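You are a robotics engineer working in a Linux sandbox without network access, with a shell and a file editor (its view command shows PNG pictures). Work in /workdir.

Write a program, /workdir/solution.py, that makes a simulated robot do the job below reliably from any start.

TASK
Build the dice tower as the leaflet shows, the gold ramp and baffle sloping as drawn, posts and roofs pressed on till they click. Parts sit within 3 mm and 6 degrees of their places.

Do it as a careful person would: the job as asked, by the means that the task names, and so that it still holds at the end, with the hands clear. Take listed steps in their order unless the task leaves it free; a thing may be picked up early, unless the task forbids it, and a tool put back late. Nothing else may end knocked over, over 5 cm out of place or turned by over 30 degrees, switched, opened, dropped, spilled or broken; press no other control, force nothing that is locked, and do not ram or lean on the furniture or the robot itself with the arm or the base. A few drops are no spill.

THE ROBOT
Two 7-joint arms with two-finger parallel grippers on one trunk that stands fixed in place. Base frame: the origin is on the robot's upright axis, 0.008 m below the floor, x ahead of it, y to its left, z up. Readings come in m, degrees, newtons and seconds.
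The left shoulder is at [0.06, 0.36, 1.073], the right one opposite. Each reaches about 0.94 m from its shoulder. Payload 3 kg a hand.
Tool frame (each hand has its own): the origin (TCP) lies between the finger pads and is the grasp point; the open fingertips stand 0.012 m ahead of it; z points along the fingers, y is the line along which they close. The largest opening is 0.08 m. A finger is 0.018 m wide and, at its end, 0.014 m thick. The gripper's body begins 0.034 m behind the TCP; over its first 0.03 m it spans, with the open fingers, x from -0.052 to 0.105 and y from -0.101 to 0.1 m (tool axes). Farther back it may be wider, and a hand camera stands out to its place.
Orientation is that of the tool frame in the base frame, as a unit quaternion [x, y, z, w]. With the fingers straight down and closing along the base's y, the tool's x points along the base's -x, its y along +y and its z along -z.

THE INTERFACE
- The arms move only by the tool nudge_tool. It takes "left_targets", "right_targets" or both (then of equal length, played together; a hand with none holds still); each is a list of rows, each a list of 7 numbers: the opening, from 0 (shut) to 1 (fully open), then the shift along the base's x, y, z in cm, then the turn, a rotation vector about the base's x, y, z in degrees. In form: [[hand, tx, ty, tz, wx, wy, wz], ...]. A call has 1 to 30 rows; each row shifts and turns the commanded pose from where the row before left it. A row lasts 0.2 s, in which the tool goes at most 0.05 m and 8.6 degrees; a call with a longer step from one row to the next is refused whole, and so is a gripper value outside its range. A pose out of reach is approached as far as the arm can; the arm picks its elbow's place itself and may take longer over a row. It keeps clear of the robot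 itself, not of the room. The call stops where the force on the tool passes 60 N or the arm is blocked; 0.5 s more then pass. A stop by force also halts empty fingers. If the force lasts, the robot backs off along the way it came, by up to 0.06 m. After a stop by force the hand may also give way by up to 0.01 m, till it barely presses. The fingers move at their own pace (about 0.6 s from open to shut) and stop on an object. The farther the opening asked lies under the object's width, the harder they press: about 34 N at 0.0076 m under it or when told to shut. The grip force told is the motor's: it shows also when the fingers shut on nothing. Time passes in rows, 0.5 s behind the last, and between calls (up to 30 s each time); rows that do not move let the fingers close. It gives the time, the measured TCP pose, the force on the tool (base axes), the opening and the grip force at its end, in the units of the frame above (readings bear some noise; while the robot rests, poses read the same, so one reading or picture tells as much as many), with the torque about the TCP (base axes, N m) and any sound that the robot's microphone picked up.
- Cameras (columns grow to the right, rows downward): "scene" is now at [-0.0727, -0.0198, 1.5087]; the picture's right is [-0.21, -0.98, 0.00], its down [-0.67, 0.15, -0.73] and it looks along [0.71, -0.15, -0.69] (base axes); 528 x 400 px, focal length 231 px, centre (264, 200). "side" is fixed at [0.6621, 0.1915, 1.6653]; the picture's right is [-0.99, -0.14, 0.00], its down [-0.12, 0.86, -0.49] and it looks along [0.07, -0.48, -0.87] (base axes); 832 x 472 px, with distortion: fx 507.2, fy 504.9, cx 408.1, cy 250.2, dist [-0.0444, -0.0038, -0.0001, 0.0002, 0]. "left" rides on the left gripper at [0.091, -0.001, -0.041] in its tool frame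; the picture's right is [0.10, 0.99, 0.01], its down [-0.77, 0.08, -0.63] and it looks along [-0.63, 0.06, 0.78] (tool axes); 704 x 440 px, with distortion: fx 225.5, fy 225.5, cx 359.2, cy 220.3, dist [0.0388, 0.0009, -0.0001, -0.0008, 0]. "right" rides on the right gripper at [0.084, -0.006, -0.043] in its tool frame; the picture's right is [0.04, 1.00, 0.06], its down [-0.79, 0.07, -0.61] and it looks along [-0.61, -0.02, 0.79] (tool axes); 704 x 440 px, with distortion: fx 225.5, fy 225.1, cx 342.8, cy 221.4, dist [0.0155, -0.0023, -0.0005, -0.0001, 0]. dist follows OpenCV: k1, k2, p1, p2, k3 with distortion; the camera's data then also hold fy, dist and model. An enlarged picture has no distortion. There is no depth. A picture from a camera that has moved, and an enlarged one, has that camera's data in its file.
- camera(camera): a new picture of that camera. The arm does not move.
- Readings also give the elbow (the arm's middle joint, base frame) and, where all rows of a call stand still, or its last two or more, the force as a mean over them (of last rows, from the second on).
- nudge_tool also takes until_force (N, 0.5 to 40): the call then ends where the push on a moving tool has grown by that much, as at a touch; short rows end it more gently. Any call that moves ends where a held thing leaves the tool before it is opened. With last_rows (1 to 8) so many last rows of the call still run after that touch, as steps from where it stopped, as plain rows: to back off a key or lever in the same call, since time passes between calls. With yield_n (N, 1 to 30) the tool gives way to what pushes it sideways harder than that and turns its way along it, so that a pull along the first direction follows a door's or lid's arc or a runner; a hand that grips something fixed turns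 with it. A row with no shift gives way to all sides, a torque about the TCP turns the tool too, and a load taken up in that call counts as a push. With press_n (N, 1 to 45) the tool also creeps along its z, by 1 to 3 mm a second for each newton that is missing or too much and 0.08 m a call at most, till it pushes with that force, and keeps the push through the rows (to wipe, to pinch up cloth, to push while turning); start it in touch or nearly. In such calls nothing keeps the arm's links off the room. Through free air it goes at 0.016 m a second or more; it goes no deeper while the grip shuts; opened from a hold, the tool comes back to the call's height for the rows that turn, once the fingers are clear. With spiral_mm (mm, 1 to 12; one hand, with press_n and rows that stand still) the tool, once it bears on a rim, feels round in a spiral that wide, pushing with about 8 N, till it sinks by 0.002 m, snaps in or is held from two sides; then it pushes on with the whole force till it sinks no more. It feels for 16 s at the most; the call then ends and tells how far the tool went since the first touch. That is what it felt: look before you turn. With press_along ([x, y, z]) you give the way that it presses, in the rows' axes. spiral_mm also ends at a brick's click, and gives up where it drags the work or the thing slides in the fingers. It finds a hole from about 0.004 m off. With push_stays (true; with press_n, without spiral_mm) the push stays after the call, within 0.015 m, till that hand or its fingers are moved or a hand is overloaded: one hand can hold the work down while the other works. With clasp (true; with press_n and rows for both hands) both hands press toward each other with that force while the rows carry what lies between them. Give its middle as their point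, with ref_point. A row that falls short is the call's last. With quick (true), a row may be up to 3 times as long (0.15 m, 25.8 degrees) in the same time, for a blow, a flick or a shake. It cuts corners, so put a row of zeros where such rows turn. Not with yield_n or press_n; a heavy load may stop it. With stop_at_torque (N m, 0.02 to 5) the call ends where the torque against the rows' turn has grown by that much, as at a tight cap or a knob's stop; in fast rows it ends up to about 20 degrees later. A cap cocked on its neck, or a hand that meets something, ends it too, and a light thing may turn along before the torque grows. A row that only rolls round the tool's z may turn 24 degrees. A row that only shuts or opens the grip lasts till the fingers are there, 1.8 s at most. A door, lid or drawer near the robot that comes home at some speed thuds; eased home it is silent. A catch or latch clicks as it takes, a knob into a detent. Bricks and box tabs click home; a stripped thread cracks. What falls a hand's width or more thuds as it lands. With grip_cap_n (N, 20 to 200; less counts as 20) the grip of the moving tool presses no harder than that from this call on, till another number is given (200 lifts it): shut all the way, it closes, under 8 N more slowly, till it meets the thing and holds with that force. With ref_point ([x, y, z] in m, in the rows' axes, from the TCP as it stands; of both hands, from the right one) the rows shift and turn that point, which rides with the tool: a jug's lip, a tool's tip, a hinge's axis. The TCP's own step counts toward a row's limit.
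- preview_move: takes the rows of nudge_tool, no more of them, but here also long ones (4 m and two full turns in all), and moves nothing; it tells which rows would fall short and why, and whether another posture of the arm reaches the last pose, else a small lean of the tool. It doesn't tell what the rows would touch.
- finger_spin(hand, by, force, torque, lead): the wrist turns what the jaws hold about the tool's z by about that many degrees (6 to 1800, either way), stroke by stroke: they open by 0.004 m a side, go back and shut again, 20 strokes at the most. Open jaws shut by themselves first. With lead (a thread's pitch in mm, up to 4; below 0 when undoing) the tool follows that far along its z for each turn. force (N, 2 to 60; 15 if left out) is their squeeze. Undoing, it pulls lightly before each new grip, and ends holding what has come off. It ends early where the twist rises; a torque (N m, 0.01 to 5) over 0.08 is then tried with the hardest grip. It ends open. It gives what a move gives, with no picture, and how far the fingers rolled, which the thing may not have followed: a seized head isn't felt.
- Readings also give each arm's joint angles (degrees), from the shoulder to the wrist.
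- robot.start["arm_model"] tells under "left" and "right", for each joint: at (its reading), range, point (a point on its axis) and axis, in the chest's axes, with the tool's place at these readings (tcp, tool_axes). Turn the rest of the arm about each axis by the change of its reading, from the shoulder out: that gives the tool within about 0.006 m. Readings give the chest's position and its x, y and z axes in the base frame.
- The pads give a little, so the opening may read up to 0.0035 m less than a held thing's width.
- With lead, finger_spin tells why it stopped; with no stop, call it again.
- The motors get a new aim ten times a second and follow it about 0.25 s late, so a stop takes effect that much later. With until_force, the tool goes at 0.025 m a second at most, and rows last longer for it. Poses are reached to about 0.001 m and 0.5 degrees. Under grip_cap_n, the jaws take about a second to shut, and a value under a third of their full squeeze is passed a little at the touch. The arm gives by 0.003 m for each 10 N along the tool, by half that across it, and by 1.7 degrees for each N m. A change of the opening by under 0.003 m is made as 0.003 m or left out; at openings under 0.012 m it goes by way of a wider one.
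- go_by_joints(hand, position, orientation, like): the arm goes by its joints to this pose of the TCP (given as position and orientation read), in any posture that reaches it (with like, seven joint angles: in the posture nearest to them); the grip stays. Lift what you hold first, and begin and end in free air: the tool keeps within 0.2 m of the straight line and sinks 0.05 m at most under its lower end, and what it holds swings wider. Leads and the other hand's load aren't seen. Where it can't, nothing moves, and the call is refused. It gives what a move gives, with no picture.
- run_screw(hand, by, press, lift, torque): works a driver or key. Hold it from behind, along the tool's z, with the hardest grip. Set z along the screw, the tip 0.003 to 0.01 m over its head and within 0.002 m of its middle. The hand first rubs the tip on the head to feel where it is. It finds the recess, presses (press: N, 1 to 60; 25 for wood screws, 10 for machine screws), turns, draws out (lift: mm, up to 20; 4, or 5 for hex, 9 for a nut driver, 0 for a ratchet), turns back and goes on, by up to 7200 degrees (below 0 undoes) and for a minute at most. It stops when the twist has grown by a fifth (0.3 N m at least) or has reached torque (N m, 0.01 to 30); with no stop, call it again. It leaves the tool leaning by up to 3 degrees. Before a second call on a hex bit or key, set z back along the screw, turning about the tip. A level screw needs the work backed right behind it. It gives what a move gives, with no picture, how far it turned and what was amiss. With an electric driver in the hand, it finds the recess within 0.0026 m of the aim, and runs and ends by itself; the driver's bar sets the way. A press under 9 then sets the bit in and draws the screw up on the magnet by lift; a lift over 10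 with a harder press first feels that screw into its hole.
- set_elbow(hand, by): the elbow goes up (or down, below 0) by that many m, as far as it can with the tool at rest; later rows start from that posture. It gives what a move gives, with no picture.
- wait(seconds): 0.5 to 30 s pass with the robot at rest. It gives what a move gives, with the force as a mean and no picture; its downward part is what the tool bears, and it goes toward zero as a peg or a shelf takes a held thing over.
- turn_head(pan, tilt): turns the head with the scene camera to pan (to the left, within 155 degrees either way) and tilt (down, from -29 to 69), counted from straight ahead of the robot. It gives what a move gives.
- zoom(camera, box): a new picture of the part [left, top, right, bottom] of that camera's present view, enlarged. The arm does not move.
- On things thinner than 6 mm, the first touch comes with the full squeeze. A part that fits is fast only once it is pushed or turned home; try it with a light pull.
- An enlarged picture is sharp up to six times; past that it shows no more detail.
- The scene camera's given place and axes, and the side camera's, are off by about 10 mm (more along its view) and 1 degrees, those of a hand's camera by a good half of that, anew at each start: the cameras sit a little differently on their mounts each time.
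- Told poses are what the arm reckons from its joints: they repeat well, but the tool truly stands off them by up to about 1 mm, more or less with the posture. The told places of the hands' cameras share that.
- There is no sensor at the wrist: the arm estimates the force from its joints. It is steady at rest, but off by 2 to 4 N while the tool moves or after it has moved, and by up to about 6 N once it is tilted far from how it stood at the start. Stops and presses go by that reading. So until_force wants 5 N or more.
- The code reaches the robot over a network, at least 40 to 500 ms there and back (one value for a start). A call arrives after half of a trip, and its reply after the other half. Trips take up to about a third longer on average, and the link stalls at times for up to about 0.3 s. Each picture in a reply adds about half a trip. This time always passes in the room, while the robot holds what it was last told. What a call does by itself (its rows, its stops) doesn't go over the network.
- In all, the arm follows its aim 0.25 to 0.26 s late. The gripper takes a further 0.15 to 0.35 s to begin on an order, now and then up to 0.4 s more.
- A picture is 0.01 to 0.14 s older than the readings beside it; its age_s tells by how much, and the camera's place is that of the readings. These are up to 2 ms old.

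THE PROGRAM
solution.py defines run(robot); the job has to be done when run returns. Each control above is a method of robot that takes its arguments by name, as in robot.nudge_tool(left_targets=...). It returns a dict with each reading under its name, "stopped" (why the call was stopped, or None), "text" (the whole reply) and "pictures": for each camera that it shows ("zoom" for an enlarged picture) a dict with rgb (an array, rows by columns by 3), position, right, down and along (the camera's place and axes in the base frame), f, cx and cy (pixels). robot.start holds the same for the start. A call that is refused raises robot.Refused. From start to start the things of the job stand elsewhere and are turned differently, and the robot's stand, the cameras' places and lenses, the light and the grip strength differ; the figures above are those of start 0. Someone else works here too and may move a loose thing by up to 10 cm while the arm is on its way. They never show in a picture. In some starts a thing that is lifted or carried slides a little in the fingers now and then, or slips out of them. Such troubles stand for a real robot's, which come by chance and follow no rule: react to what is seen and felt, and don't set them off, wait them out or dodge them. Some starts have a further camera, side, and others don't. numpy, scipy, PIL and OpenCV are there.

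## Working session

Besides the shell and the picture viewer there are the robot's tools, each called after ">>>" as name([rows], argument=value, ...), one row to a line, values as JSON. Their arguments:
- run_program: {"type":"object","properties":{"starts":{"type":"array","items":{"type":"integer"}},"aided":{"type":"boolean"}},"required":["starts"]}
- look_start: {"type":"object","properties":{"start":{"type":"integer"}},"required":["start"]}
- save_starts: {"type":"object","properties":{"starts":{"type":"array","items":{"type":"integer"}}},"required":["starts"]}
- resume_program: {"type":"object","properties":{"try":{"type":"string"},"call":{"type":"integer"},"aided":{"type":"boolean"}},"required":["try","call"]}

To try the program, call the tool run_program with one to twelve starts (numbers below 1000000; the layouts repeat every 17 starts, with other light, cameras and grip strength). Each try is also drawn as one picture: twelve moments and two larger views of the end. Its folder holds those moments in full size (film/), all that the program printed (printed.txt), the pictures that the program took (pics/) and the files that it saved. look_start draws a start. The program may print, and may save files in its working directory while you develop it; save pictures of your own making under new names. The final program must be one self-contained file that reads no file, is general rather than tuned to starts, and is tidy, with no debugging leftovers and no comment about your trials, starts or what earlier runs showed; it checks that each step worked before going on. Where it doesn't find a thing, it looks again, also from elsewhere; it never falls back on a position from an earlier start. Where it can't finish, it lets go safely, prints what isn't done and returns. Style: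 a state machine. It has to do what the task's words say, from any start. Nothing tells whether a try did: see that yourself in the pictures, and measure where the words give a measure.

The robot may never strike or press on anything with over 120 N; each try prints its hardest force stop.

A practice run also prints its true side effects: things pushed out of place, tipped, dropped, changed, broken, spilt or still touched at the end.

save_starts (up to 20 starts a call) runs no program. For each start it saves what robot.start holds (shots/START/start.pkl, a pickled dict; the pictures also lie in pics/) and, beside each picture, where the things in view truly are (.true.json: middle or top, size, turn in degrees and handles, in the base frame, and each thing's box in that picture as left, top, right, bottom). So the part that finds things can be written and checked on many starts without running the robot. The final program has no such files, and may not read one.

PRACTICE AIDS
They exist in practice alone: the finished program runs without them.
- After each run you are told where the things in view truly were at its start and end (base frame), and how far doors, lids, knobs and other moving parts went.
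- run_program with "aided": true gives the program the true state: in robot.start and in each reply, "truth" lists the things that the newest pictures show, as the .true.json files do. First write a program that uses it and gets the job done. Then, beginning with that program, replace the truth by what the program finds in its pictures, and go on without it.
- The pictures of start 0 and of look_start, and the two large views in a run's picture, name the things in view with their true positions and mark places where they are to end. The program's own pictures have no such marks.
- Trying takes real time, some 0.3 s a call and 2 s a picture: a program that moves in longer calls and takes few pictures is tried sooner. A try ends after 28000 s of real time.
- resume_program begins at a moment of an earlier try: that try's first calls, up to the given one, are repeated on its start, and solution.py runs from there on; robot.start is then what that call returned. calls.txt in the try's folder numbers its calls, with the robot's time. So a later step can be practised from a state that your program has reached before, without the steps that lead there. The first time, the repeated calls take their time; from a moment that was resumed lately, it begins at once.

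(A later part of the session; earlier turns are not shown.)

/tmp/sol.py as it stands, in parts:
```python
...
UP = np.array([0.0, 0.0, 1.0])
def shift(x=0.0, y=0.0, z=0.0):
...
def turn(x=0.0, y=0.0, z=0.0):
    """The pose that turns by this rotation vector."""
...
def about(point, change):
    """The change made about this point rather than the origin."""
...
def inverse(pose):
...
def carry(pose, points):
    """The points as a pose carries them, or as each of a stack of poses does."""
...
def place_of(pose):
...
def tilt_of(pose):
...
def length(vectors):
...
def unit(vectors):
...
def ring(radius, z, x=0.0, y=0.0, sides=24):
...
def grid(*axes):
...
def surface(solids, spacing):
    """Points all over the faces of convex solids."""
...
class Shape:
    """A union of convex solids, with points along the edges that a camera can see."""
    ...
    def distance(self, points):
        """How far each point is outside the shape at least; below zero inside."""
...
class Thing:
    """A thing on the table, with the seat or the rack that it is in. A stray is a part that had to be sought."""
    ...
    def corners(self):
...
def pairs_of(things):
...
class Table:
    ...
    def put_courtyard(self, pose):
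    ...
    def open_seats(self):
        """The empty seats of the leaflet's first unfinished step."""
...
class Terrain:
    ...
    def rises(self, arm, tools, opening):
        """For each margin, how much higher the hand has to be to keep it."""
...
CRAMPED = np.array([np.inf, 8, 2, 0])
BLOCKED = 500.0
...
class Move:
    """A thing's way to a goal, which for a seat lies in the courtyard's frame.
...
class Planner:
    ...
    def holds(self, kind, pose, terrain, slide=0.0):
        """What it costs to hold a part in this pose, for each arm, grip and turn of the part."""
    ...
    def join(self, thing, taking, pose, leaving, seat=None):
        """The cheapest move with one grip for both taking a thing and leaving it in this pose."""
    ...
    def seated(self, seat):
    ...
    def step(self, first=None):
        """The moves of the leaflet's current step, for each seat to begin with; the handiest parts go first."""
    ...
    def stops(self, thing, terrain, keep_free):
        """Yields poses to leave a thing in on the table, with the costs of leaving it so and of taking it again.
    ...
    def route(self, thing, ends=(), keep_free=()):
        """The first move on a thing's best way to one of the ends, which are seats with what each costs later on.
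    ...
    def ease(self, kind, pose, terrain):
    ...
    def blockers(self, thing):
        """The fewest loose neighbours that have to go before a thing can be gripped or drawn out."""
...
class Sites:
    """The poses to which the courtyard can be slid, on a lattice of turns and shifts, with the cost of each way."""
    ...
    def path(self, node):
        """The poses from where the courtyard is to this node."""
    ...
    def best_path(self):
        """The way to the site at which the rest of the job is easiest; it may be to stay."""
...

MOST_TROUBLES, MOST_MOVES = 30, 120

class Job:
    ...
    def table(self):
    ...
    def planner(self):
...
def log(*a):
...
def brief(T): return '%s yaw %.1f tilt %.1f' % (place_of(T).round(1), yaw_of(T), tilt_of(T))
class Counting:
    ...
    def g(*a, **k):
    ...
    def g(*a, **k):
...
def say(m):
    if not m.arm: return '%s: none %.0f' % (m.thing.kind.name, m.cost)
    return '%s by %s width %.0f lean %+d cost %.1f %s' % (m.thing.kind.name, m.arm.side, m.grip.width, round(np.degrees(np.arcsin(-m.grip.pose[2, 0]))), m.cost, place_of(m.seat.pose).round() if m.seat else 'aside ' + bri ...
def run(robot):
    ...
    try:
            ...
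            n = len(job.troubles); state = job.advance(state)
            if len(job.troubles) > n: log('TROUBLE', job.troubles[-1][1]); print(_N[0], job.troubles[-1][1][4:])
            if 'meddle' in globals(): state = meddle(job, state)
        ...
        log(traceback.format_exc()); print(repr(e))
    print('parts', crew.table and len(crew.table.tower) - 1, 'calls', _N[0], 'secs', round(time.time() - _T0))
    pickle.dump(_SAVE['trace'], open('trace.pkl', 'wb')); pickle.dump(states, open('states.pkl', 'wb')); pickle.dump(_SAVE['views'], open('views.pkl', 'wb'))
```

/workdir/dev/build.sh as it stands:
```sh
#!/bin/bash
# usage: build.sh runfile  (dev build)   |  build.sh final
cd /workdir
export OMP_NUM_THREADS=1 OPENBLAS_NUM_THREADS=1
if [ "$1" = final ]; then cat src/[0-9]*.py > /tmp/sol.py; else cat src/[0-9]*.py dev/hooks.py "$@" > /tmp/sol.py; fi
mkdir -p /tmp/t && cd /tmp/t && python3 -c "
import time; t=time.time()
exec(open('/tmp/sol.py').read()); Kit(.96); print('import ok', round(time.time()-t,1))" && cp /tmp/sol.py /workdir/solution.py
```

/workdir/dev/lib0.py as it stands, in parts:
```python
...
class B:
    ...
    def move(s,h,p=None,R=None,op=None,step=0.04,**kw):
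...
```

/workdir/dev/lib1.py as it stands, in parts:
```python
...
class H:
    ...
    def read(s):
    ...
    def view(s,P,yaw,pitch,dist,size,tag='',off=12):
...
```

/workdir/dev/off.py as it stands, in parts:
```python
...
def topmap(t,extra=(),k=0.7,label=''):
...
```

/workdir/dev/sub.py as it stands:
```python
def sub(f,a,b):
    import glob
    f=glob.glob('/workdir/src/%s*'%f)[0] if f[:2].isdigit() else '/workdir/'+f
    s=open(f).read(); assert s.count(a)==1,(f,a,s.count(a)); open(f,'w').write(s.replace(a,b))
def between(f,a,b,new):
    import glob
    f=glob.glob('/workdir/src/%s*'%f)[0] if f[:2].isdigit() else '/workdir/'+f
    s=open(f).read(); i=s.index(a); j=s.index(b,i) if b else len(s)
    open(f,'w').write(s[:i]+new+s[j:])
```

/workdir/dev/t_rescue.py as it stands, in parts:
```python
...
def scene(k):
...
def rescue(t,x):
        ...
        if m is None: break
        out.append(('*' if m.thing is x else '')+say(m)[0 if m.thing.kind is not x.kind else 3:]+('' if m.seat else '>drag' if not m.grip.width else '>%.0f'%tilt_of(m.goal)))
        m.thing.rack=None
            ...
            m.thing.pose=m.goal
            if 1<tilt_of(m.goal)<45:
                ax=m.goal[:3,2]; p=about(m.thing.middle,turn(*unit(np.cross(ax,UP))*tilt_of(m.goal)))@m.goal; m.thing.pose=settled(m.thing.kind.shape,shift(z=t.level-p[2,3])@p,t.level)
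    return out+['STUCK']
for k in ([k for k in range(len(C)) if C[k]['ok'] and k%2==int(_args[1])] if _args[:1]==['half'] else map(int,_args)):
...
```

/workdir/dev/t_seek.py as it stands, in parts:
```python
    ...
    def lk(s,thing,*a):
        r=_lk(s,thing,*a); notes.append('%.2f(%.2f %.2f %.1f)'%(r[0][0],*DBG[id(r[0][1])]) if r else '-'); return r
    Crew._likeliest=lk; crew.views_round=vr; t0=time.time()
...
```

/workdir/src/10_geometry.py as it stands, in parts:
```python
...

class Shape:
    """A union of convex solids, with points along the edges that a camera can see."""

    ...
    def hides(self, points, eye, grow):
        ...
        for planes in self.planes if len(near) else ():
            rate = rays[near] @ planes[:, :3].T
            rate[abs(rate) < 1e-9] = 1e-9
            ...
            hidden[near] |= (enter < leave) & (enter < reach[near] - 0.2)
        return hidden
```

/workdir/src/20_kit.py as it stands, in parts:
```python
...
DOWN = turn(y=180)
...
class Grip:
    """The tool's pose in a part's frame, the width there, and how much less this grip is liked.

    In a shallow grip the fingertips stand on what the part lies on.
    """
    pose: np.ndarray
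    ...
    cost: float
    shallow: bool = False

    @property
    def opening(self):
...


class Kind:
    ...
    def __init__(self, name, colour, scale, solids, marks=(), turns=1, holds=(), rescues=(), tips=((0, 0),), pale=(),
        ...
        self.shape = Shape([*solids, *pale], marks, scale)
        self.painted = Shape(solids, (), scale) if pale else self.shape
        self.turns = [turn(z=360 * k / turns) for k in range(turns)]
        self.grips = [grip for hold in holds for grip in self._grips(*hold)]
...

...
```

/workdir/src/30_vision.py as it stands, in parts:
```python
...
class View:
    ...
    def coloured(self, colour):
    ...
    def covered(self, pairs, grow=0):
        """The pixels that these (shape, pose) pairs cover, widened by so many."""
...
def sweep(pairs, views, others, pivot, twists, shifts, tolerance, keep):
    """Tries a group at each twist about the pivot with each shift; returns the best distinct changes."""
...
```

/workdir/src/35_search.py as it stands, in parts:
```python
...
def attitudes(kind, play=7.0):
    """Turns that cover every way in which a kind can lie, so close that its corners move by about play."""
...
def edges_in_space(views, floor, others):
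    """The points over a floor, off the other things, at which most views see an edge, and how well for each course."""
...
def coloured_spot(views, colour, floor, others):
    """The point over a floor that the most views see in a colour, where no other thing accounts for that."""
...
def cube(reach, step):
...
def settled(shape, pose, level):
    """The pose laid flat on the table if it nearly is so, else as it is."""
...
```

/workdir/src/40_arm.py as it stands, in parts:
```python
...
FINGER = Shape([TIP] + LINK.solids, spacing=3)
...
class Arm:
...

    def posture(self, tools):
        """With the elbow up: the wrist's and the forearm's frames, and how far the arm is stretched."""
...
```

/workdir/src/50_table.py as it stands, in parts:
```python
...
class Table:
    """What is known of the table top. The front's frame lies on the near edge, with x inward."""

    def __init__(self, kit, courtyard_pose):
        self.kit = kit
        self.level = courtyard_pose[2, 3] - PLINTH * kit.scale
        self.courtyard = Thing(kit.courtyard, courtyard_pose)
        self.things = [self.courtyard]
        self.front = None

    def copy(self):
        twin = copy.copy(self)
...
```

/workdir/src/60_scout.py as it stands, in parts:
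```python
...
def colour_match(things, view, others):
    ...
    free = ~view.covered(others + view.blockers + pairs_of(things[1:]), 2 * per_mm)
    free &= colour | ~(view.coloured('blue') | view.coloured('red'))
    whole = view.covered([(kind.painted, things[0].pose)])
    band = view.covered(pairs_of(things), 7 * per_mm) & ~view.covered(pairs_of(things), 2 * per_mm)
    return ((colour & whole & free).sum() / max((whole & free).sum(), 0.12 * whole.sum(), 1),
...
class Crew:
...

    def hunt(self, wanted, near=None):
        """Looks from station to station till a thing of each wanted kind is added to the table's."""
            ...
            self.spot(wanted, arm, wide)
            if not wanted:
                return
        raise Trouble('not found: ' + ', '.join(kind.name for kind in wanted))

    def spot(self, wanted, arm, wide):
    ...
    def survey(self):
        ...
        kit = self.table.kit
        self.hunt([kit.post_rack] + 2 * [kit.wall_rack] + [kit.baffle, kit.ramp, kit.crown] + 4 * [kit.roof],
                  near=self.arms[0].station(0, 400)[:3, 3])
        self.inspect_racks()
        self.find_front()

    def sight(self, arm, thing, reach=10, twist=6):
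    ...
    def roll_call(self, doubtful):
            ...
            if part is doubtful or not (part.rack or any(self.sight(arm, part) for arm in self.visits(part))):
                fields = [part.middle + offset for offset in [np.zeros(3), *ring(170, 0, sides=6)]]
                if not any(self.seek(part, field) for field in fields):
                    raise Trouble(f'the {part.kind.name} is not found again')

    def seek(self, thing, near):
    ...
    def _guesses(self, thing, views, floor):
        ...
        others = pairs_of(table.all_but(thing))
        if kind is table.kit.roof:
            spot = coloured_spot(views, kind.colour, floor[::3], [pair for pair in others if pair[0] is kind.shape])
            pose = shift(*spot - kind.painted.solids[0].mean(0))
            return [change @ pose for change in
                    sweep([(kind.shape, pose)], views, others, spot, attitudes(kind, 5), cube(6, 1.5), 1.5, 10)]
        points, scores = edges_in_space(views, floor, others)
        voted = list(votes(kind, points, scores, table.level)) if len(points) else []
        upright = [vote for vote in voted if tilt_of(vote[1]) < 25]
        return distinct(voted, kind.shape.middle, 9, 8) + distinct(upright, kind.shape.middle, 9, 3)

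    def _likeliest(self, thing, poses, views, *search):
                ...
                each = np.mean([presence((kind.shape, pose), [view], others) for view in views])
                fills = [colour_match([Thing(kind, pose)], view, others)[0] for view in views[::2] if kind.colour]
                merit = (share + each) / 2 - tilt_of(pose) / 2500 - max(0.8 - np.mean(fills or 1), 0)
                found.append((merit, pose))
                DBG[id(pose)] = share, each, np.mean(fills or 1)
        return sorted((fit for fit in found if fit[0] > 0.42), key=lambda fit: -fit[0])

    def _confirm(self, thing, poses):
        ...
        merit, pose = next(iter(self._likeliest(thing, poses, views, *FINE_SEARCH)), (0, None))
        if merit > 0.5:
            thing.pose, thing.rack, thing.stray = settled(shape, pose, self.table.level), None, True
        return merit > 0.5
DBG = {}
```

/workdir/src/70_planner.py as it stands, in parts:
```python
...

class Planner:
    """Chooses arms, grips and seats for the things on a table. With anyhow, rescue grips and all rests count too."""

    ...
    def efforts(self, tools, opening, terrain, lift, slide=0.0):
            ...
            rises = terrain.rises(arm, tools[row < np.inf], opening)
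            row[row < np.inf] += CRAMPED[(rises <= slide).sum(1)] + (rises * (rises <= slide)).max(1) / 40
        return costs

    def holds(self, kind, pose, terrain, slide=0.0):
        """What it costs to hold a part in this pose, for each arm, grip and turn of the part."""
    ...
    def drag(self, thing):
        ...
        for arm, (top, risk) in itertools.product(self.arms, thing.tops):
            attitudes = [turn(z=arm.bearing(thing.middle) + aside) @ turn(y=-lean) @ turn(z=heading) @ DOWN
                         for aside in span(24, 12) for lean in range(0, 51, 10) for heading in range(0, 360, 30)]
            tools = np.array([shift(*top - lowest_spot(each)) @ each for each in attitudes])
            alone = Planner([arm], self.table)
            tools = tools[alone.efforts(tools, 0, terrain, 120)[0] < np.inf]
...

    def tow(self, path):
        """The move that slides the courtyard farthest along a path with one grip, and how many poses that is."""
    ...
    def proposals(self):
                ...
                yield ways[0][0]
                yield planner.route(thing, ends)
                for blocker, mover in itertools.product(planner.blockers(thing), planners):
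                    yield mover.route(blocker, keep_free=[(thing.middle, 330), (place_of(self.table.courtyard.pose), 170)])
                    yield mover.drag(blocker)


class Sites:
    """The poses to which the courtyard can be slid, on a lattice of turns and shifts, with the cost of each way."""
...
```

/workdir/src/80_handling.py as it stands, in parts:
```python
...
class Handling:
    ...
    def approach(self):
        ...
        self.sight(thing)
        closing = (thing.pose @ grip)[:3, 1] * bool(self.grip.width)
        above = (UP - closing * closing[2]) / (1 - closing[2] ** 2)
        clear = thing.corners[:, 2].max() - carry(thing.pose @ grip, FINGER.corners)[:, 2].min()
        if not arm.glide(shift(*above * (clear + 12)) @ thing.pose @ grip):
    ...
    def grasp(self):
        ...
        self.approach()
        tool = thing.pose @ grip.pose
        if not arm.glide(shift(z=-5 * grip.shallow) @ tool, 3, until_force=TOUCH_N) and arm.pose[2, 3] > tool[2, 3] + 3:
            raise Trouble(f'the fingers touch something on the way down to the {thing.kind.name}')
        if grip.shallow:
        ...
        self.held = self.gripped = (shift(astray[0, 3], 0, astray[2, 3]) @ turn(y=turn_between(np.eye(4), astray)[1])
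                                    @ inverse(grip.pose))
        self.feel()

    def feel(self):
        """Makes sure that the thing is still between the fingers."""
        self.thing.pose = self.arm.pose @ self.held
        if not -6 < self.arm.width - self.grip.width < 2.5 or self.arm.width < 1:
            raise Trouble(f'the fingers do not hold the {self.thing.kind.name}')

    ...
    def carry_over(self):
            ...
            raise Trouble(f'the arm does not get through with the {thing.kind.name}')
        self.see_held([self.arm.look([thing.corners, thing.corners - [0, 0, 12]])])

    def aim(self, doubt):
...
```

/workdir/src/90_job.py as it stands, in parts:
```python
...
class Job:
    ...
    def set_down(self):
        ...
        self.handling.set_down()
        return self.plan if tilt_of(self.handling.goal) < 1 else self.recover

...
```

View /tmp/v.png

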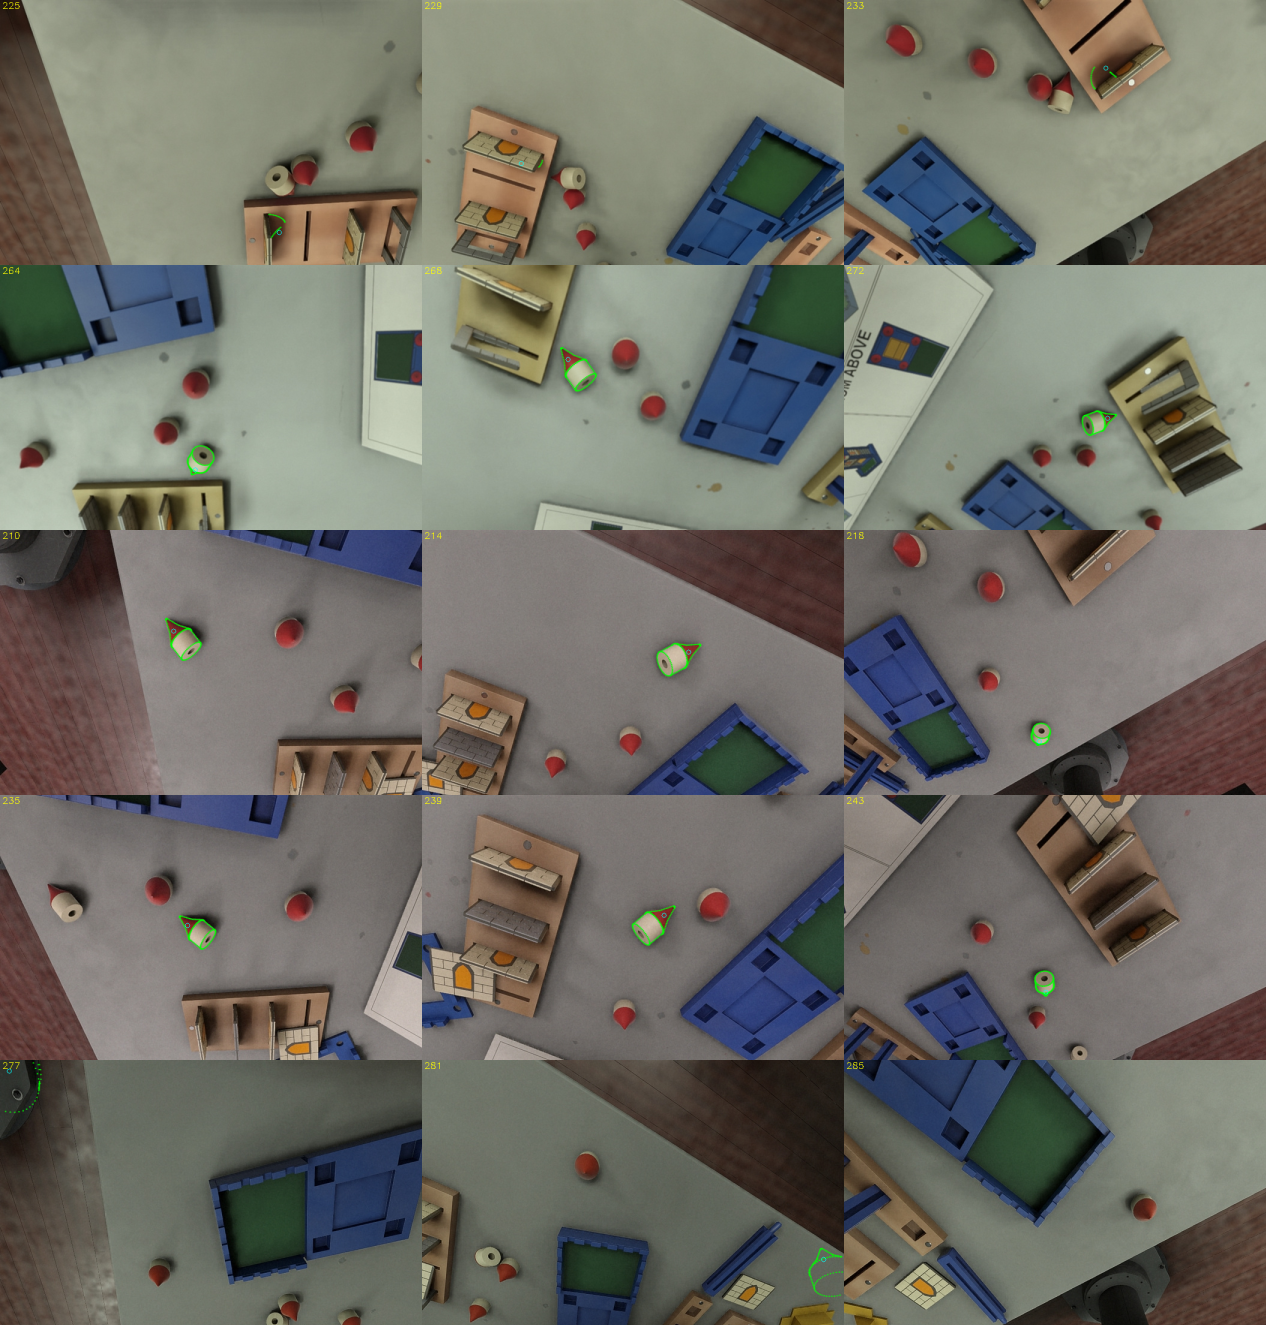

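```bash
cd /workdir && python3 - <<'E'
import sys; sys.path.insert(0,'dev')
from sub import *
sub('20',"        self.painted = Shape(solids, (), scale) if pale else self.shape\n","        self.pale = [Shape([solid], (), scale) for solid in pale]\n")
sub('60',"""    free &= colour | ~(view.coloured('blue') | view.coloured('red'))
    whole = view.covered([(kind.painted, things[0].pose)])
""","""    pale = view.covered([(shape, things[0].pose) for shape in kind.pale])
    free &= colour | ~(view.coloured('blue') | view.coloured('red') | pale)
    whole = view.covered(pairs_of(things[:1]))
""")
between('60',"        if kind is table.kit.roof:\n            spot","        points, scores = edges_in_space(views, floor","""        if kind is table.kit.roof:
            poses = []
            for known in (others, [pair for pair in others if pair[0] is kind.shape]):
                spot = coloured_spot(views, kind.colour, floor[::3], known)
                pose = shift(*spot - kind.shape.middle)
                changes = sweep([(kind.shape, pose)], views, others, spot, attitudes(kind, 5), cube(8, 2), 2, 6)
                poses += [change @ pose for change in changes]
            return poses
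""")
E
grep -n painted src/*; (python3 dev/t_seek.py half 0 > /tmp/a.txt 2>&1 & python3 dev/t_seek.py half 1 > /tmp/b.txt 2>&1; wait;  python3 dev/t_seek.py neg 0 1 3 4 5 7 8 12 15 16 17 19 20 > /tmp/c.txt 2>&1 & python3 dev/t_seek.py neg 24 35 39 42 48 49 59 61 62 66 70 76 77  > /tmp/d.txt 2>&1; wait ) > /dev/null 2>&1 &
```

```text
(no output)
```

```bash
cd /workdir && mkdir -p /tmp/src_bak && cp src/* /tmp/src_bak/ && sleep 560; cat /tmp/a.txt /tmp/b.txt | wc -l
```

```text
20
```

```bash
cd /workdir && python3 - <<'E'
import sys; sys.path.insert(0,'dev')
from sub import *
sub('10','''class Shape:
''','''def chord(planes, starts, ways, grow=0.0):
    """How far from their starts lines enter a convex solid, grown by so much, and leave it."""
    rate = ways @ planes[:, :3].T
    rate[abs(rate) < 1e-9] = 1e-9
    meet = (grow - planes[:, 3] - starts @ planes[:, :3].T) / rate
    return np.where(rate < 0, meet, -np.inf).max(-1), np.where(rate > 0, meet, np.inf).min(-1)


class Shape:
''')
between('10',"            rate = rays[near] @ planes","        return hidden","""            enter, leave = chord(planes, eye, rays[near], grow)
            hidden[near] |= enter.clip(0) < np.minimum(leave, reach[near] - 0.2)
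""")
sub('20','''    In a shallow grip the fingertips stand on what the part lies on.
''','''    In a shallow grip the fingertips stand on what the part lies on. In a rough
    one the part may shift as the fingers close, so it is only carried off.
''')
sub('20',"    shallow: bool = False\n","    shallow: bool = False\n    rough: bool = False\n")
sub('70','''class Planner:
''','''def between_pads(shape, tools, opening):
    """A shape's middle and width along the closing line, for tools that are given in its frame.

    Each comes four times: for the pads as they stand, a little to either side and a little drawn back.
    """
    starts = carry(tools, grid(np.linspace(-11, 11, 10), [0], [*np.arange(-5, 11, 2.5), 12])).reshape(-1, 10, 8, 3)
    ends = np.full((2, *starts.shape[:-1]), -99.0)
    for planes in shape.planes:
        enter, leave = chord(planes, starts, tools[:, None, None, :3, 1])
        ends = np.where(enter.clip(-opening / 2) < leave.clip(max=opening / 2), np.maximum(ends, [-enter, leave]), ends)
    windows = ends[:, :, 1:-1], ends[:, :, :-2], ends[:, :, 2:], ends[:, :, 1:-1, :-1]
    left, right = np.stack([window.max((2, 3)) for window in windows], -1)
    return (right - left) / 2, right + left


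def descent(tool):
    """The way from a grip to one millimetre higher, with the fingers sliding along their faces."""
    closing = tool[:3, 1]
    return (UP - closing * closing[2]) / (1 - closing[2] ** 2)


class Planner:
''')
sub('70','''            attitudes = [turn(z=arm.bearing(thing.middle) + aside) @ turn(y=-lean) @ turn(z=heading) @ DOWN
                         for aside in span(24, 12) for lean in range(0, 51, 10) for heading in range(0, 360, 30)]
            tools = np.array([shift(*top - lowest_spot(each)) @ each for each in attitudes])
''','''            tools = np.array([shift(*top - lowest_spot(each)) @ each for each in arm.attitudes(top)])
''')
sub('40','''    def posture(self, tools):''','''    def attitudes(self, point):
        """All sorts of ways to hold the hand at a point."""
        leans = [(0, 0), (0, -20), (90, 20), (-90, 20), (0, 10), *itertools.product(span(24, 12), (20, 30, 40, 50))]
        return np.array([turn(z=self.bearing(point) + aside) @ turn(y=-lean) @ turn(z=heading) @ DOWN
                         for aside, lean in leans for heading in range(0, 360, 15)])

    def posture(self, tools):''')
sub('70','''    def tow(self, path):''','''    def pinches(self, thing, arm, opening, terrain):
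        """Poses, with their costs, from which fingers that are so far open close on a thing without squeezing it out."""
        def measured(tools):
            return between_pads(thing.kind.shape, inverse(thing.pose) @ tools, opening)

        seeds = carry(thing.pose, thing.kind.shape.points)
        seeds = seeds[np.unique((seeds / 14).round(), axis=0, return_index=True)[1]]
        attitudes = arm.attitudes(thing.middle)[::2]
        tools = np.vstack([shift(*seed) @ attitudes[abs(attitudes[:, 2, 1]) < 0.65] for seed in seeds]) @ shift(z=-4)
        tools = tools[arm.strain(tools) < np.inf]
        middle, width = measured(tools)
        tools[:, :3, 3] += middle[:, :1] * tools[:, :3, 1]
        tools = tools[(width[:, 0] > max(opening - 30, 2)) & (width[:, 0] < opening - 6)]
        tools[:, 2, 3] += terrain.rises(arm, tools, opening)[:, 1] + 0.01
        middle, width = measured(shift(z=-1.5) @ tools)
        taper, skew = (width[:, :1] - width).max(1), abs(middle - middle[:, :1]).max(1)
        sure = (width.min(1) > 2) & (taper < 1.6) & (skew < 4)
        efforts = Planner([arm], self.table).efforts(tools[sure], opening, terrain, 150)[0]
        return zip(efforts + 4 * (taper + skew)[sure], tools[sure])

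    def snatch(self, thing):
        """The move that takes a thing by whatever grip there is, and lays it down where there is room."""
        terrain, points = self.terrain([thing]), carry(thing.pose, surface(thing.kind.shape.solids, 3))
        pinches = sorted(((cost, arm, opening, tool) for arm in self.arms for opening in (20, 40, 60, 80)
                          for cost, tool in self.pinches(thing, arm, opening, terrain) if cost < BLOCKED),
                         key=lambda pinch: pinch[0])
        spots = self.spots(thing.kind.shape.radius, terrain, [(thing.middle, 0)])
        for cost, arm, opening, tool in pinches:
            passing = np.vstack([points - height * descent(tool) for height in range(-2, 50, 4)])
            if any(shape.distance(carry(inverse(pose), passing)).min() < 1
                   for shape, pose in [(BODY, tool), *fingers_at(tool, opening)]):
                continue
            held = inverse(tool) @ thing.pose
            for spot in spots:
                tools = arm.attitudes(spot)
                middles = carry(tools @ held, [thing.kind.shape.middle])[:, 0]
                lowest = carry(tools, np.vstack([carry(held, thing.kind.shape.corners), hand_skin(opening)]))[..., 2].min(1)
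                tools[:, :3, 3] = spot - np.c_[middles[:, :2], lowest]
                efforts = Planner([arm], self.table).efforts(shift(z=3) @ tools, opening, terrain, 150)[0]
                efforts += middles[:, 2] - lowest
                if efforts.min() < np.inf:
                    grip = Grip(inverse(held), opening - 9, 0, shallow=True, rough=True)
                    return Move(cost, thing, None, arm, grip, tools[efforts.argmin()] @ held)
        return Move(BLOCKED, thing)

    def tow(self, path):''')
sub('70','''                yield planner.route(thing, ends)
                for blocker, mover in itertools.product(planner.blockers(thing), planners):
''','''                yield planner.route(thing, ends)
                if planner.anyhow:
                    yield planner.snatch(thing)
                for blocker, mover in itertools.product(planner.blockers(thing), planners):
                    if blocker.kind is thing.kind:
                        yield min(self.step(blocker), key=cost_of)[0]
''')
E
sed -i "s/'>drag' if not m.grip.width else '>%.0f'/'>drag' if not m.grip.width else '>snatch%.0f'%tilt_of(m.goal) if m.grip.rough else '>%.0f'/" dev/t_rescue.py; free -g | head -2; timeout 560 python3 dev/t_rescue.py 48 0 70 15 23 75 61 13 16 76
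```

```text
               total        used        free      shared  buff/cache   available
Mem:               3           0           2           0           0           2
48 ba t13 h25 r669: *R+8/1>snatch1 *R+1/0>snatch1 *L-1/0>snatch1 *L-1/0>snatch1 *R+1/0>snatch1 *R+1/0>snatch1 *L-1/0>snatch1 *L-1/0>snatch1 *R+1/0>snatch1 *R+1/0>snatch1 *L-1/0>snatch1 *L-1/0>snatch1 STUCK 263s
0 pl t90 h6 r681: *R-3/3>snatch90 *Le+40/25 27s
70 pl t92 h36 r781: *R+2/1>snatch91 *Re-87/0>snatch91 *Re-48/0>snatch91 *R-3/1>snatch90 *Re+87/1>snatch90 *Re+48/2>snatch83 *Re+60/19 56s
15 po t100 h16 r896: *L-60/34>90 *L+45/11 13s
23 po t90 h24 r816: *R-75/5>snatch91 *L-86/1>snatch91 *R+50/24 50s
75 po t90 h8 r765: *R-81/4>snatch90 *R+45/11 29s
```

```bash
cd /workdir && cat > /tmp/q.py <<'E'
import sys; sys.argv[1:]=[]
exec(open('/workdir/dev/t_rescue.py').read())
t,x=scene(70); P=Planner(arms,t,True); t0=time.time(); m=P.snatch(x); print(time.time()-t0); x.pose=m.goal
ter=P.terrain([x]); print(x.middle-[0,0,t.level],P.ease(x.kind,x.pose,ter),P.ease(x.kind,settled(x.kind.shape,x.pose,t.level),ter))
im=topmap(t)
for s in P.spots(x.kind.shape.radius,ter,()): cv2.circle(im,(int((520-s[1])*.7),int((1020-s[0])*.7)),4,(255,0,0),-1)
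Image.fromarray(im).save('/tmp/v.png')
lean=np.array([round(np.degrees(np.arctan2(-g.pose[0,2],-g.pose[2,2]))) for g in x.kind.grips]); sh=np.array([g.shallow for g in x.kind.grips])
for seat in t.open_seats():
    c=P.holds(x.kind,P.seated(seat).pose,ter,seat.slide).min(2); print(place_of(seat.pose).round(),[sorted(set(abs(lean[(r<np.inf)&sh]).tolist())) for r in c])
c=np.min([a.min(2) for p,l,a in P.stops(x,ter,()) if tilt_of(p)>45],0); print([sorted(set(abs(lean[(r<np.inf)&sh]).tolist())) for r in c])
E
python3 /tmp/q.py; cat /tmp/a.txt /tmp/b.txt | wc -l
```

```text
10.008893966674805
[ 467.49 -665.1    11.59] inf inf
[ -0. -35.   0.] [[35, 40, 45, 50, 55, 60], []]
[[35, 40, 45, 50, 55, 60, 65, 70, 75, 80, 85, 90, 95, 100, 105, 110, 115, 120, 125, 130, 135, 140, 145], [35, 40, 45, 50, 55, 60, 65, 70, 75, 80, 85, 90, 95, 100, 105, 110, 115, 120, 125, 130, 135, 140, 145]]
34
```

View /tmp/v.png

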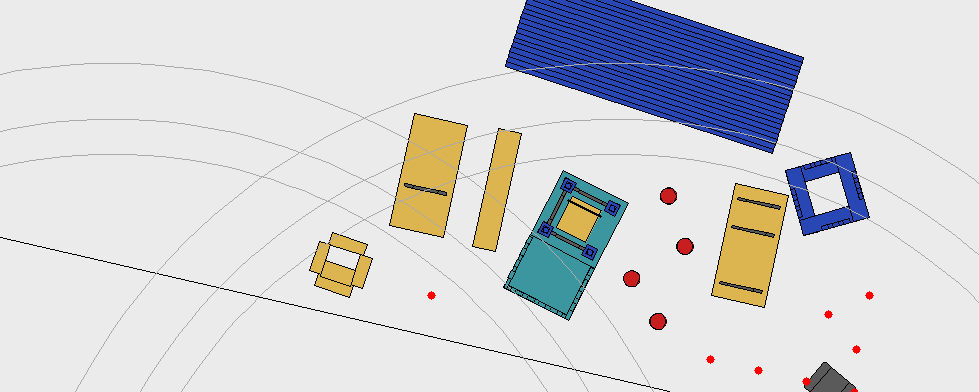

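```bash
cd /workdir && python3 - <<'E'
import sys; sys.path.insert(0,'dev')
from sub import *
sub('dev/t_rescue.py',"""            if 1<tilt_of(m.goal)<45:
                ax=m.goal[:3,2]; p=about(m.thing.middle,turn(*unit(np.cross(ax,UP))*tilt_of(m.goal)))@m.goal; m.thing.pose=settled(m.thing.kind.shape,shift(z=t.level-p[2,3])@p,t.level)
""","""            y=m.thing
            if 1<tilt_of(m.goal)<45 or m.grip.rough:
                ax=m.goal[:3,abs(m.goal[2,:3]).argmax()]; ax=ax*np.sign(ax[2]); p=about(y.middle,turn(*unit(np.cross(ax,UP))*np.degrees(np.arccos(min(ax[2],1)))))@m.goal
                if y.kind.name=='roof' and tilt_of(p)>45: p=shift(*y.middle)@turn(z=np.degrees(np.arctan2(p[1,2],p[0,2])))@y.kind.rests[-1]
                y.pose=p; y.pose=shift(z=t.level-y.corners[:,2].min())@p
                if m.grip.rough:
                    path=Sites(Planner(arms,t)).best_path(); t.put_courtyard(path[-1])
                    if len(path)>1: out.append('>slide')
""")
sub('80',"""        closing = (thing.pose @ grip)[:3, 1] * bool(self.grip.width)
        above = (UP - closing * closing[2]) / (1 - closing[2] ** 2)
""","""        above = descent(thing.pose @ grip) if self.grip.width else UP
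""")
sub('80',"""        if not -6 < self.arm.width - self.grip.width < 2.5 or self.arm.width < 1:
""","""        if self.arm.width < 1 or not (self.grip.rough or -6 < self.arm.width - self.grip.width < 2.5):
""")
sub('80',"""        self.see_held([self.arm.look([thing.corners, thing.corners - [0, 0, 12]])])
""","""        if not self.grip.rough:
            self.see_held([self.arm.look([thing.corners, thing.corners - [0, 0, 12]])])
""")
sub('90',"return self.plan if tilt_of(self.handling.goal) < 1 else self.recover","return self.recover if self.handling.grip.rough or tilt_of(self.handling.goal) > 1 else self.plan")
# remember poses at which the hand failed
sub('50','''    """What is known of the table top. The front's frame lies on the near edge, with x inward."""
''','''    """What is known of the table top.

    The front's frame lies on the near edge, with x inward. Misses are the tool's poses in grips that failed.
    """
''')
sub('50',"        self.front = None\n","        self.front = None\n        self.misses = []\n")
sub('70',"""            row[row < np.inf] += CRAMPED[(rises <= slide).sum(1)] + (rises * (rises <= slide)).max(1) / 40
""","""            row[row < np.inf] += CRAMPED[(rises <= slide).sum(1)] + (rises * (rises <= slide)).max(1) / 40
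        for miss in self.table.misses:
            costs += 200 * (length(carry(tools, FINGER.corners) - carry(miss, FINGER.corners)).max(-1) < 8)
""")
sub('80',"""        tool = thing.pose @ grip.pose
        if not arm.glide(""","""        tool = thing.pose @ grip.pose
        self.table.misses.append(tool)
        if not arm.glide(""")
sub('80',"""                                    @ inverse(grip.pose))
        self.feel()
""","""                                    @ inverse(grip.pose))
        self.feel()
        self.table.misses.pop()
""")
E
timeout 575 python3 dev/t_rescue.py 61 13 16 76 48
```

```text
61 ra t130 h25 r742: *Le-46/2>snatch143 *R+61/54>90 *L-70/29>25 *R+16/1 241s
```

```bash
sleep 575; cat /tmp/a.txt /tmp/b.txt | wc -l
```

```text
69
```

```bash
sleep 400; cat /tmp/a.txt /tmp/b.txt | sort -n | awk '{$NF=""; print}' | sed 's/(\([^)]*\))//; s/0\./\./g' | paste -sd'|' ; cat /tmp/c.txt /tmp/d.txt
```

```text
0 pl 1 1 .80 C .73(.74 .79 1.0) d0 t90/90 h6 |1 pl 1 1 .81 C .67(.63 .75 1.0) d0 t67/67 h27 |2 po 0 0 - |3 ra 1 1 .69 C .68(.54 .81 1.0) d0 t0/0 h18 |4 ro 1 1 .79 C .83(.83 .83 1.0) d0 t0/0 h19 |5 po 1 1 .70 C .65(.52 .84 .8) d0 t79/79 h38 |6 po 1 1 .77 C .80(.77 .89 1.0) d0 t78/78 h31 |7 wi 1 1 .73 C .73(.72 .76 1.0) d0 t12/13 h33 |8 cr 1 1 .82 C .82(.83 .85 1.0) d0 t43/43 h41 |9 pl 1 1 .67 C .71(.68 .75 1.0) d0 t13/13 h33 |10 pl 1 1 .64 C .74(.73 .76 1.0) d0 t3/3 h27 |11 po 1 1 .79 C .79(.82 .83 .8) d0 t90/90 h23 |12 ro 1 1 .88 C .89(.92 .93 .9) d0 t90/90 h12 |13 ro 1 1 .90 C .81(.83 .88 .8) d0 t116/116 h8 |14 po 1 1 .76 C .80(.80 .88 1.0) d0 t90/90 h23 |15 po 1 1 .75 C .85(.88 .91 1.0) d0 t100/100 h16 |16 wi 1 1 .78 C .75(.74 .83 1.0) d0 t100/100 h10 |17 ga 1 1 .68 C .64(.64 .71 1.0) d0 t90/90 h16 |18 cr 1 1 .88 C .87(.86 .89 1.0) d0 t0/0 h9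 |19 ba 1 1 .88 C .83(.78 .88 1.0) d0 t0/0 h14 |20 wi 1 1 .78 C .65(.68 .70 1.0) d0 t90/90 h2 |21 po 1 1 .82 C .79(.74 .90 1.0) d0 t90/90 h8 |22 po 1 1 .84 C .77(.75 .86 .9) d0 t90/90 h8 |23 po 1 1 .86 C .83(.84 .90 1.0) d0 t90/90 h24 |24 pl 1 1 .82 C .71(.70 .77 1.0) d0 t67/67 h24 |25 pl 1 1 .67 C .76(.73 .80 1.0) d0 t17/17 h31 |26 cr 1 1 .86 C .81(.75 .87 1.0) d0 t0/0 h9 |27 ba 1 1 .90 C .82(.75 .88 1.0) d0 t0/0 h14 |28 pl 0 0 - |29 wi 0 0 - |30 po 1 1 .76 C .86(.89 .91 1.0) d0 t90/90 h8 |31 ra 0 1 .90 C .69(.48 .90 1.0) d135 t0/0 h17 |32 ro 0 1 .70 F .70(.93 .94 .6) d158 t116/0 h8 |33 po 1 1 .78 C .86(.87 .92 .8) d0 t75/75 h33 |34 po 1 1 .84 C .79(.77 .88 1.0) d0 t90/90 h24 |35 wi 1 1 .76 C .72(.70 .81 1.0) d0 t90/90 h2 |36 wi 1 1 .83 C .65(.60 .77 1.0) d0 t90/90 h2 |37 cr 1 1 .88 C .90(.89 .92 1.0) d0 t8/8 h18 |38 ba 1 1 .86 C .67(.52 .83 1.0) d0 t0/0 h14 |39 pl 1 1 .80 C .69(.67 .79 1.0) d0 t90/90 h2 |40 wi 1 1 .82 C .77(.74 .81 1.0) d0 t11/11 h34 |41 po 1 1 .76 C .91(.94 .95 .9) d0 t90/90 h9 |42 ra 1 1 .93 C .89(.89 .90 1.0) d0 t0/0 h16 |43 po 1 1 .68 C .53(.88 .91 .5) d0 t90/90 h25 |44 po 0 0 - |45 wi 1 1 .72 C .78(.78 .79 1.0) d0 t5/5 h29 |46 pl 1 1 .63 C .76(.73 .80 1.0) d0 t16/16 h36 |47 cr 1 1 .87 C .85(.82 .88 .9) d0 t0/0 h9 |48 ba 1 1 .85 C .81(.75 .88 1.0) d0 t13/13 h25 |49 wi 1 1 .89 C .76(.75 .82 1.0) d0 t66/66 h26 |50 wi 1 1 .81 C .68(.63 .81 1.0) d0 t90/90 h2 |51 po 1 1 .80 C .81(.82 .88 .9) d0 t90/90 h9 |52 ra 1 1 .92 C .76(.67 .85 1.0) d0 t0/0 h15 |53 ro 0 0 - |54 po 1 1 .88 C .82(.74 .90 .9) d0 t0/0 h61 |55 po 1 1 .75 C .71(.60 .89 .9) d2 t90/90 h9 |56 pl 1 1 .68 C .66(.62 .70 1.0) d0 t2/2 h28 |57 cr 1 1 .89 C .87(.86 .89 1.0) d0 t0/0 h9 |58 ba 1 1 .84 C .79(.72 .86 1.0) d0 t0/0 h14 |59 ga 1 1 .67 C .64(.65 .70 1.0) d0 t74/74 h40 |60 po 1 1 .76 C .85(.88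 .91 1.0) d0 t100/100 h18 |61 ra 1 1 .86 C .67(.64 .81 1.0) d0 t130/130 h25 |62 ro 1 1 .78 C .77(.72 .82 1.0) d0 t0/0 h19 |63 ro 0 1 .51 F .51(.87 .88 .5) d154 t116/0 h10 |64 po 1 1 .79 C .84(.85 .91 1.0) d0 t90/90 h9 |65 po 1 1 .73 C .79(.81 .85 1.0) d0 t90/90 h9 |66 pl 1 1 .74 C .62(.58 .74 1.0) d1 t90/90 h2 |67 cr 1 1 .83 C .82(.73 .90 1.0) d0 t0/0 h9 |68 ba 0 1 .54 C .52(.49 .61 .8) d162 t22/0 h27 |69 wi 1 1 .80 C .69(.67 .78 1.0) d0 t91/92 h18 |70 pl 1 1 .72 C .71(.70 .78 1.0) d0 t92/92 h36 |71 po 1 1 .79 C .79(.78 .87 .9) d0 t90/90 h8 |72 ro 0 1 .64 F .64(.93 .94 .6) d175 t116/0 h9 |73 ro 0 1 .65 F .65(.92 .94 .6) d136 t116/0 h9 |74 po 1 1 .83 C .78(.73 .89 .9) d0 t90/90 h23 |75 po 1 1 .76 C .76(.79 .81 1.0) d0 t90/90 h8 |76 wi 1 1 .72 C .68(.65 .77 1.0) d0 t90/91 h35 |77 ga 1 1 .82 C .61(.58 .72 1.0) d0 t90/90 h2 |78 cr 1 1 .87 C .84(.80 .87 1.0) d0 t0/0 h9 |79 ba 1 1 .89 C .75(.62 .87 1.0) d0 t0/0 h14 
0 pl 1 0 -  14s
```

```bash
cd /workdir && python3 - <<'E'
import sys; sys.path.insert(0,'dev')
from sub import *
sub('60',"for view in views[::2] if kind.colour]","for view in views if kind.colour]")
sub('60',"max(0.8 - np.mean(fills or 1), 0)\n                found.append((merit, pose))\n                DBG[id(pose)] = share, each, np.mean(fills or 1)\n","max(0.8 - max(fills, default=1), 0)\n                found.append((merit, pose))\n")
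sub('60',"        if merit > 0.5:\n","        if merit > 0.55:\n")
sub('60',"        return merit > 0.5\nDBG = {}\n","        return merit > 0.55\n")
sub('60',"""                fields = [part.middle + offset for offset in [np.zeros(3), *ring(170, 0, sides=6)]]
                if not any(self.seek(part, field) for field in fields):
                    raise Trouble(f'the {part.kind.name} is not found again')
""","""                self.comb(part)

    def comb(self, part):
        \"\"\"Seeks a part from field to field, outward from where it is thought to be.\"\"\"
        fields = part.middle + np.vstack([np.zeros(3), ring(170, 0, sides=6), ring(330, 0, sides=12), ring(490, 0, sides=18)])
        on_table = carry(inverse(self.table.front), fields)[:, 0] > -60
        if not any(self.seek(part, field) for field in fields[on_table]):
            raise Trouble(f'the {part.kind.name} is nowhere to be seen')
""")
sub('60',"""        \"\"\"Looks from station to station till a thing of each wanted kind is added to the table's.\"\"\"""",
"""        \"\"\"Looks from station to station for an upright thing of each wanted kind. Returns the kinds not found.\"\"\"""")
sub('60',"""            if not wanted:
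                return
        raise Trouble('not found: ' + ', '.join(kind.name for kind in wanted))
""","""            if not wanted:
                break
        return wanted
""")
sub('60',"    def hunt(self, wanted, near=None):","    def hunt(self, wanted, near):")
sub('60',"""        self.hunt([kit.post_rack] + 2 * [kit.wall_rack] + [kit.baffle, kit.ramp, kit.crown] + 4 * [kit.roof],
                  near=self.arms[0].station(0, 400)[:3, 3])
        self.inspect_racks()
        self.find_front()
""","""        missing = self.hunt([kit.post_rack] + 2 * [kit.wall_rack] + [kit.baffle, kit.ramp, kit.crown] + 4 * [kit.roof],
                            near=place_of(self.arms[0].station(0, 400)))
        if missing and missing[0] not in kit.parts:
            raise Trouble(f'the {missing[0].name} is nowhere to be seen')
        self.inspect_racks()
        self.find_front()
        for kind in missing:
            self.table.things.append(Thing(kind, self.table.courtyard.pose))
            self.comb(self.table.things[-1])
""")
sub('dev/t_seek.py',"'%.2f(%.2f %.2f %.1f)'%(r[0][0],*DBG[id(r[0][1])])","'%.2f'%r[0][0]")
E
cat > dev/run_slips.py <<'E'


_travel = Handling.travel; _PLAN = {}
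def _slipping(h, target):
    t = h.table; n = len(t.tower) - 1; arm = h.arm
    if not _PLAN:
        rng = _PLAN['rng'] = np.random.default_rng(int(t.level * 1000))
        _PLAN['at'] = {int(rng.integers(1, 5)), int(rng.integers(5, 9)), int(rng.choice([0, 9, 14, 10, 11, 12, 13])), int(rng.integers(15, 19))}
    rng = _PLAN['rng']
    if n not in _PLAN['at'] or not h.move.seat or 'RESUME' in globals(): return _travel(h, target)
    _PLAN['at'].remove(n); log('FORCED DROP', h.thing.kind.name)
    way = (place_of(target) - h.thing.middle) * [1, 1, 0] * rng.uniform(0.2, 1.0) if rng.random() < 0.25 else None
    if way is None:
        arm.glide(shift(*rng.uniform(-2.5, 2.5, 2), rng.uniform(30, 80)) @ arm.pose, 28); arm.opening = h.grip.width + 4; arm.rise(75, 25)
    else:
        arm.glide(h.crew.cruising(arm.pose, [carry(h.held, h.thing.kind.shape.corners)]), 28); arm.glide(shift(*way * 0.6) @ arm.pose, 28); arm.opening = h.grip.width + 4; arm.glide(shift(*unit(way) * 75) @ arm.pose, 25)
    arm.set_fingers(0)
    return False
Handling.travel = _slipping
def meddle(job, state):
    return state if time.time() - _T0 < 5400 else None
E
python3 - <<'E'
import sys; sys.path.insert(0,'/workdir/dev')
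from sub import *
sub('dev/hooks.py',"""    return '%s by %s width %.0f lean %+d cost %.1f %s' % (m.thing.kind.name, m.arm.side, m.grip.width, round(np.degrees(np.arcsin(-m.grip.pose[2, 0]))), m.cost, place_of(m.seat.pose).round() if m.seat else 'aside ' + brief(m.goal))""",
"""    return '%s by %s width %.0f lean %+d cost %.1f %s' % (m.thing.kind.name, m.arm.side, m.grip.width, round(np.degrees(np.arcsin(-m.grip.pose[2, 0]))), m.cost, place_of(m.seat.pose).round() if m.seat else 'aside ' + brief(m.goal)) + (' ROUGH' if m.grip.rough else ' shallow' if m.grip.shallow else '')""")
sub('dev/hooks.py',"; print(_N[0], job.troubles[-1][1][4:])","")
sub('dev/hooks.py',"print('parts', crew.table","print('troubles', len(job.troubles), 'parts', crew.table")
sub('90',"MOST_TROUBLES, MOST_MOVES = 30, 120","MOST_TROUBLES, MOST_MOVES = 16, 60")
E
dev/build.sh dev/run_slips.py; cat /tmp/c.txt /tmp/d.txt | cut -c1-80
```

```text
import ok 4.7
0 pl 1 0 -  14s
24 pl 1 0 0.45(0.45 0.46 1.0) F 0.48(0.47 0.50 1.0)  39s
35 wi 1 0 -  14sTraceback (most recent call last):
  File "<stdin>", line 5, in <module>
  File "/workdir/dev/sub.py", line 4, in sub
    s=open(f).read(); assert s.count(a)==1,(f,a,s.count(a)); open(f,'w').write(s.replace(a,b))
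                             ^^^^^^^^^^^^^
AssertionError: ('/workdir/dev/hooks.py', '; print(_N[0], job.troubles[-1][1][4:])', 0)
```

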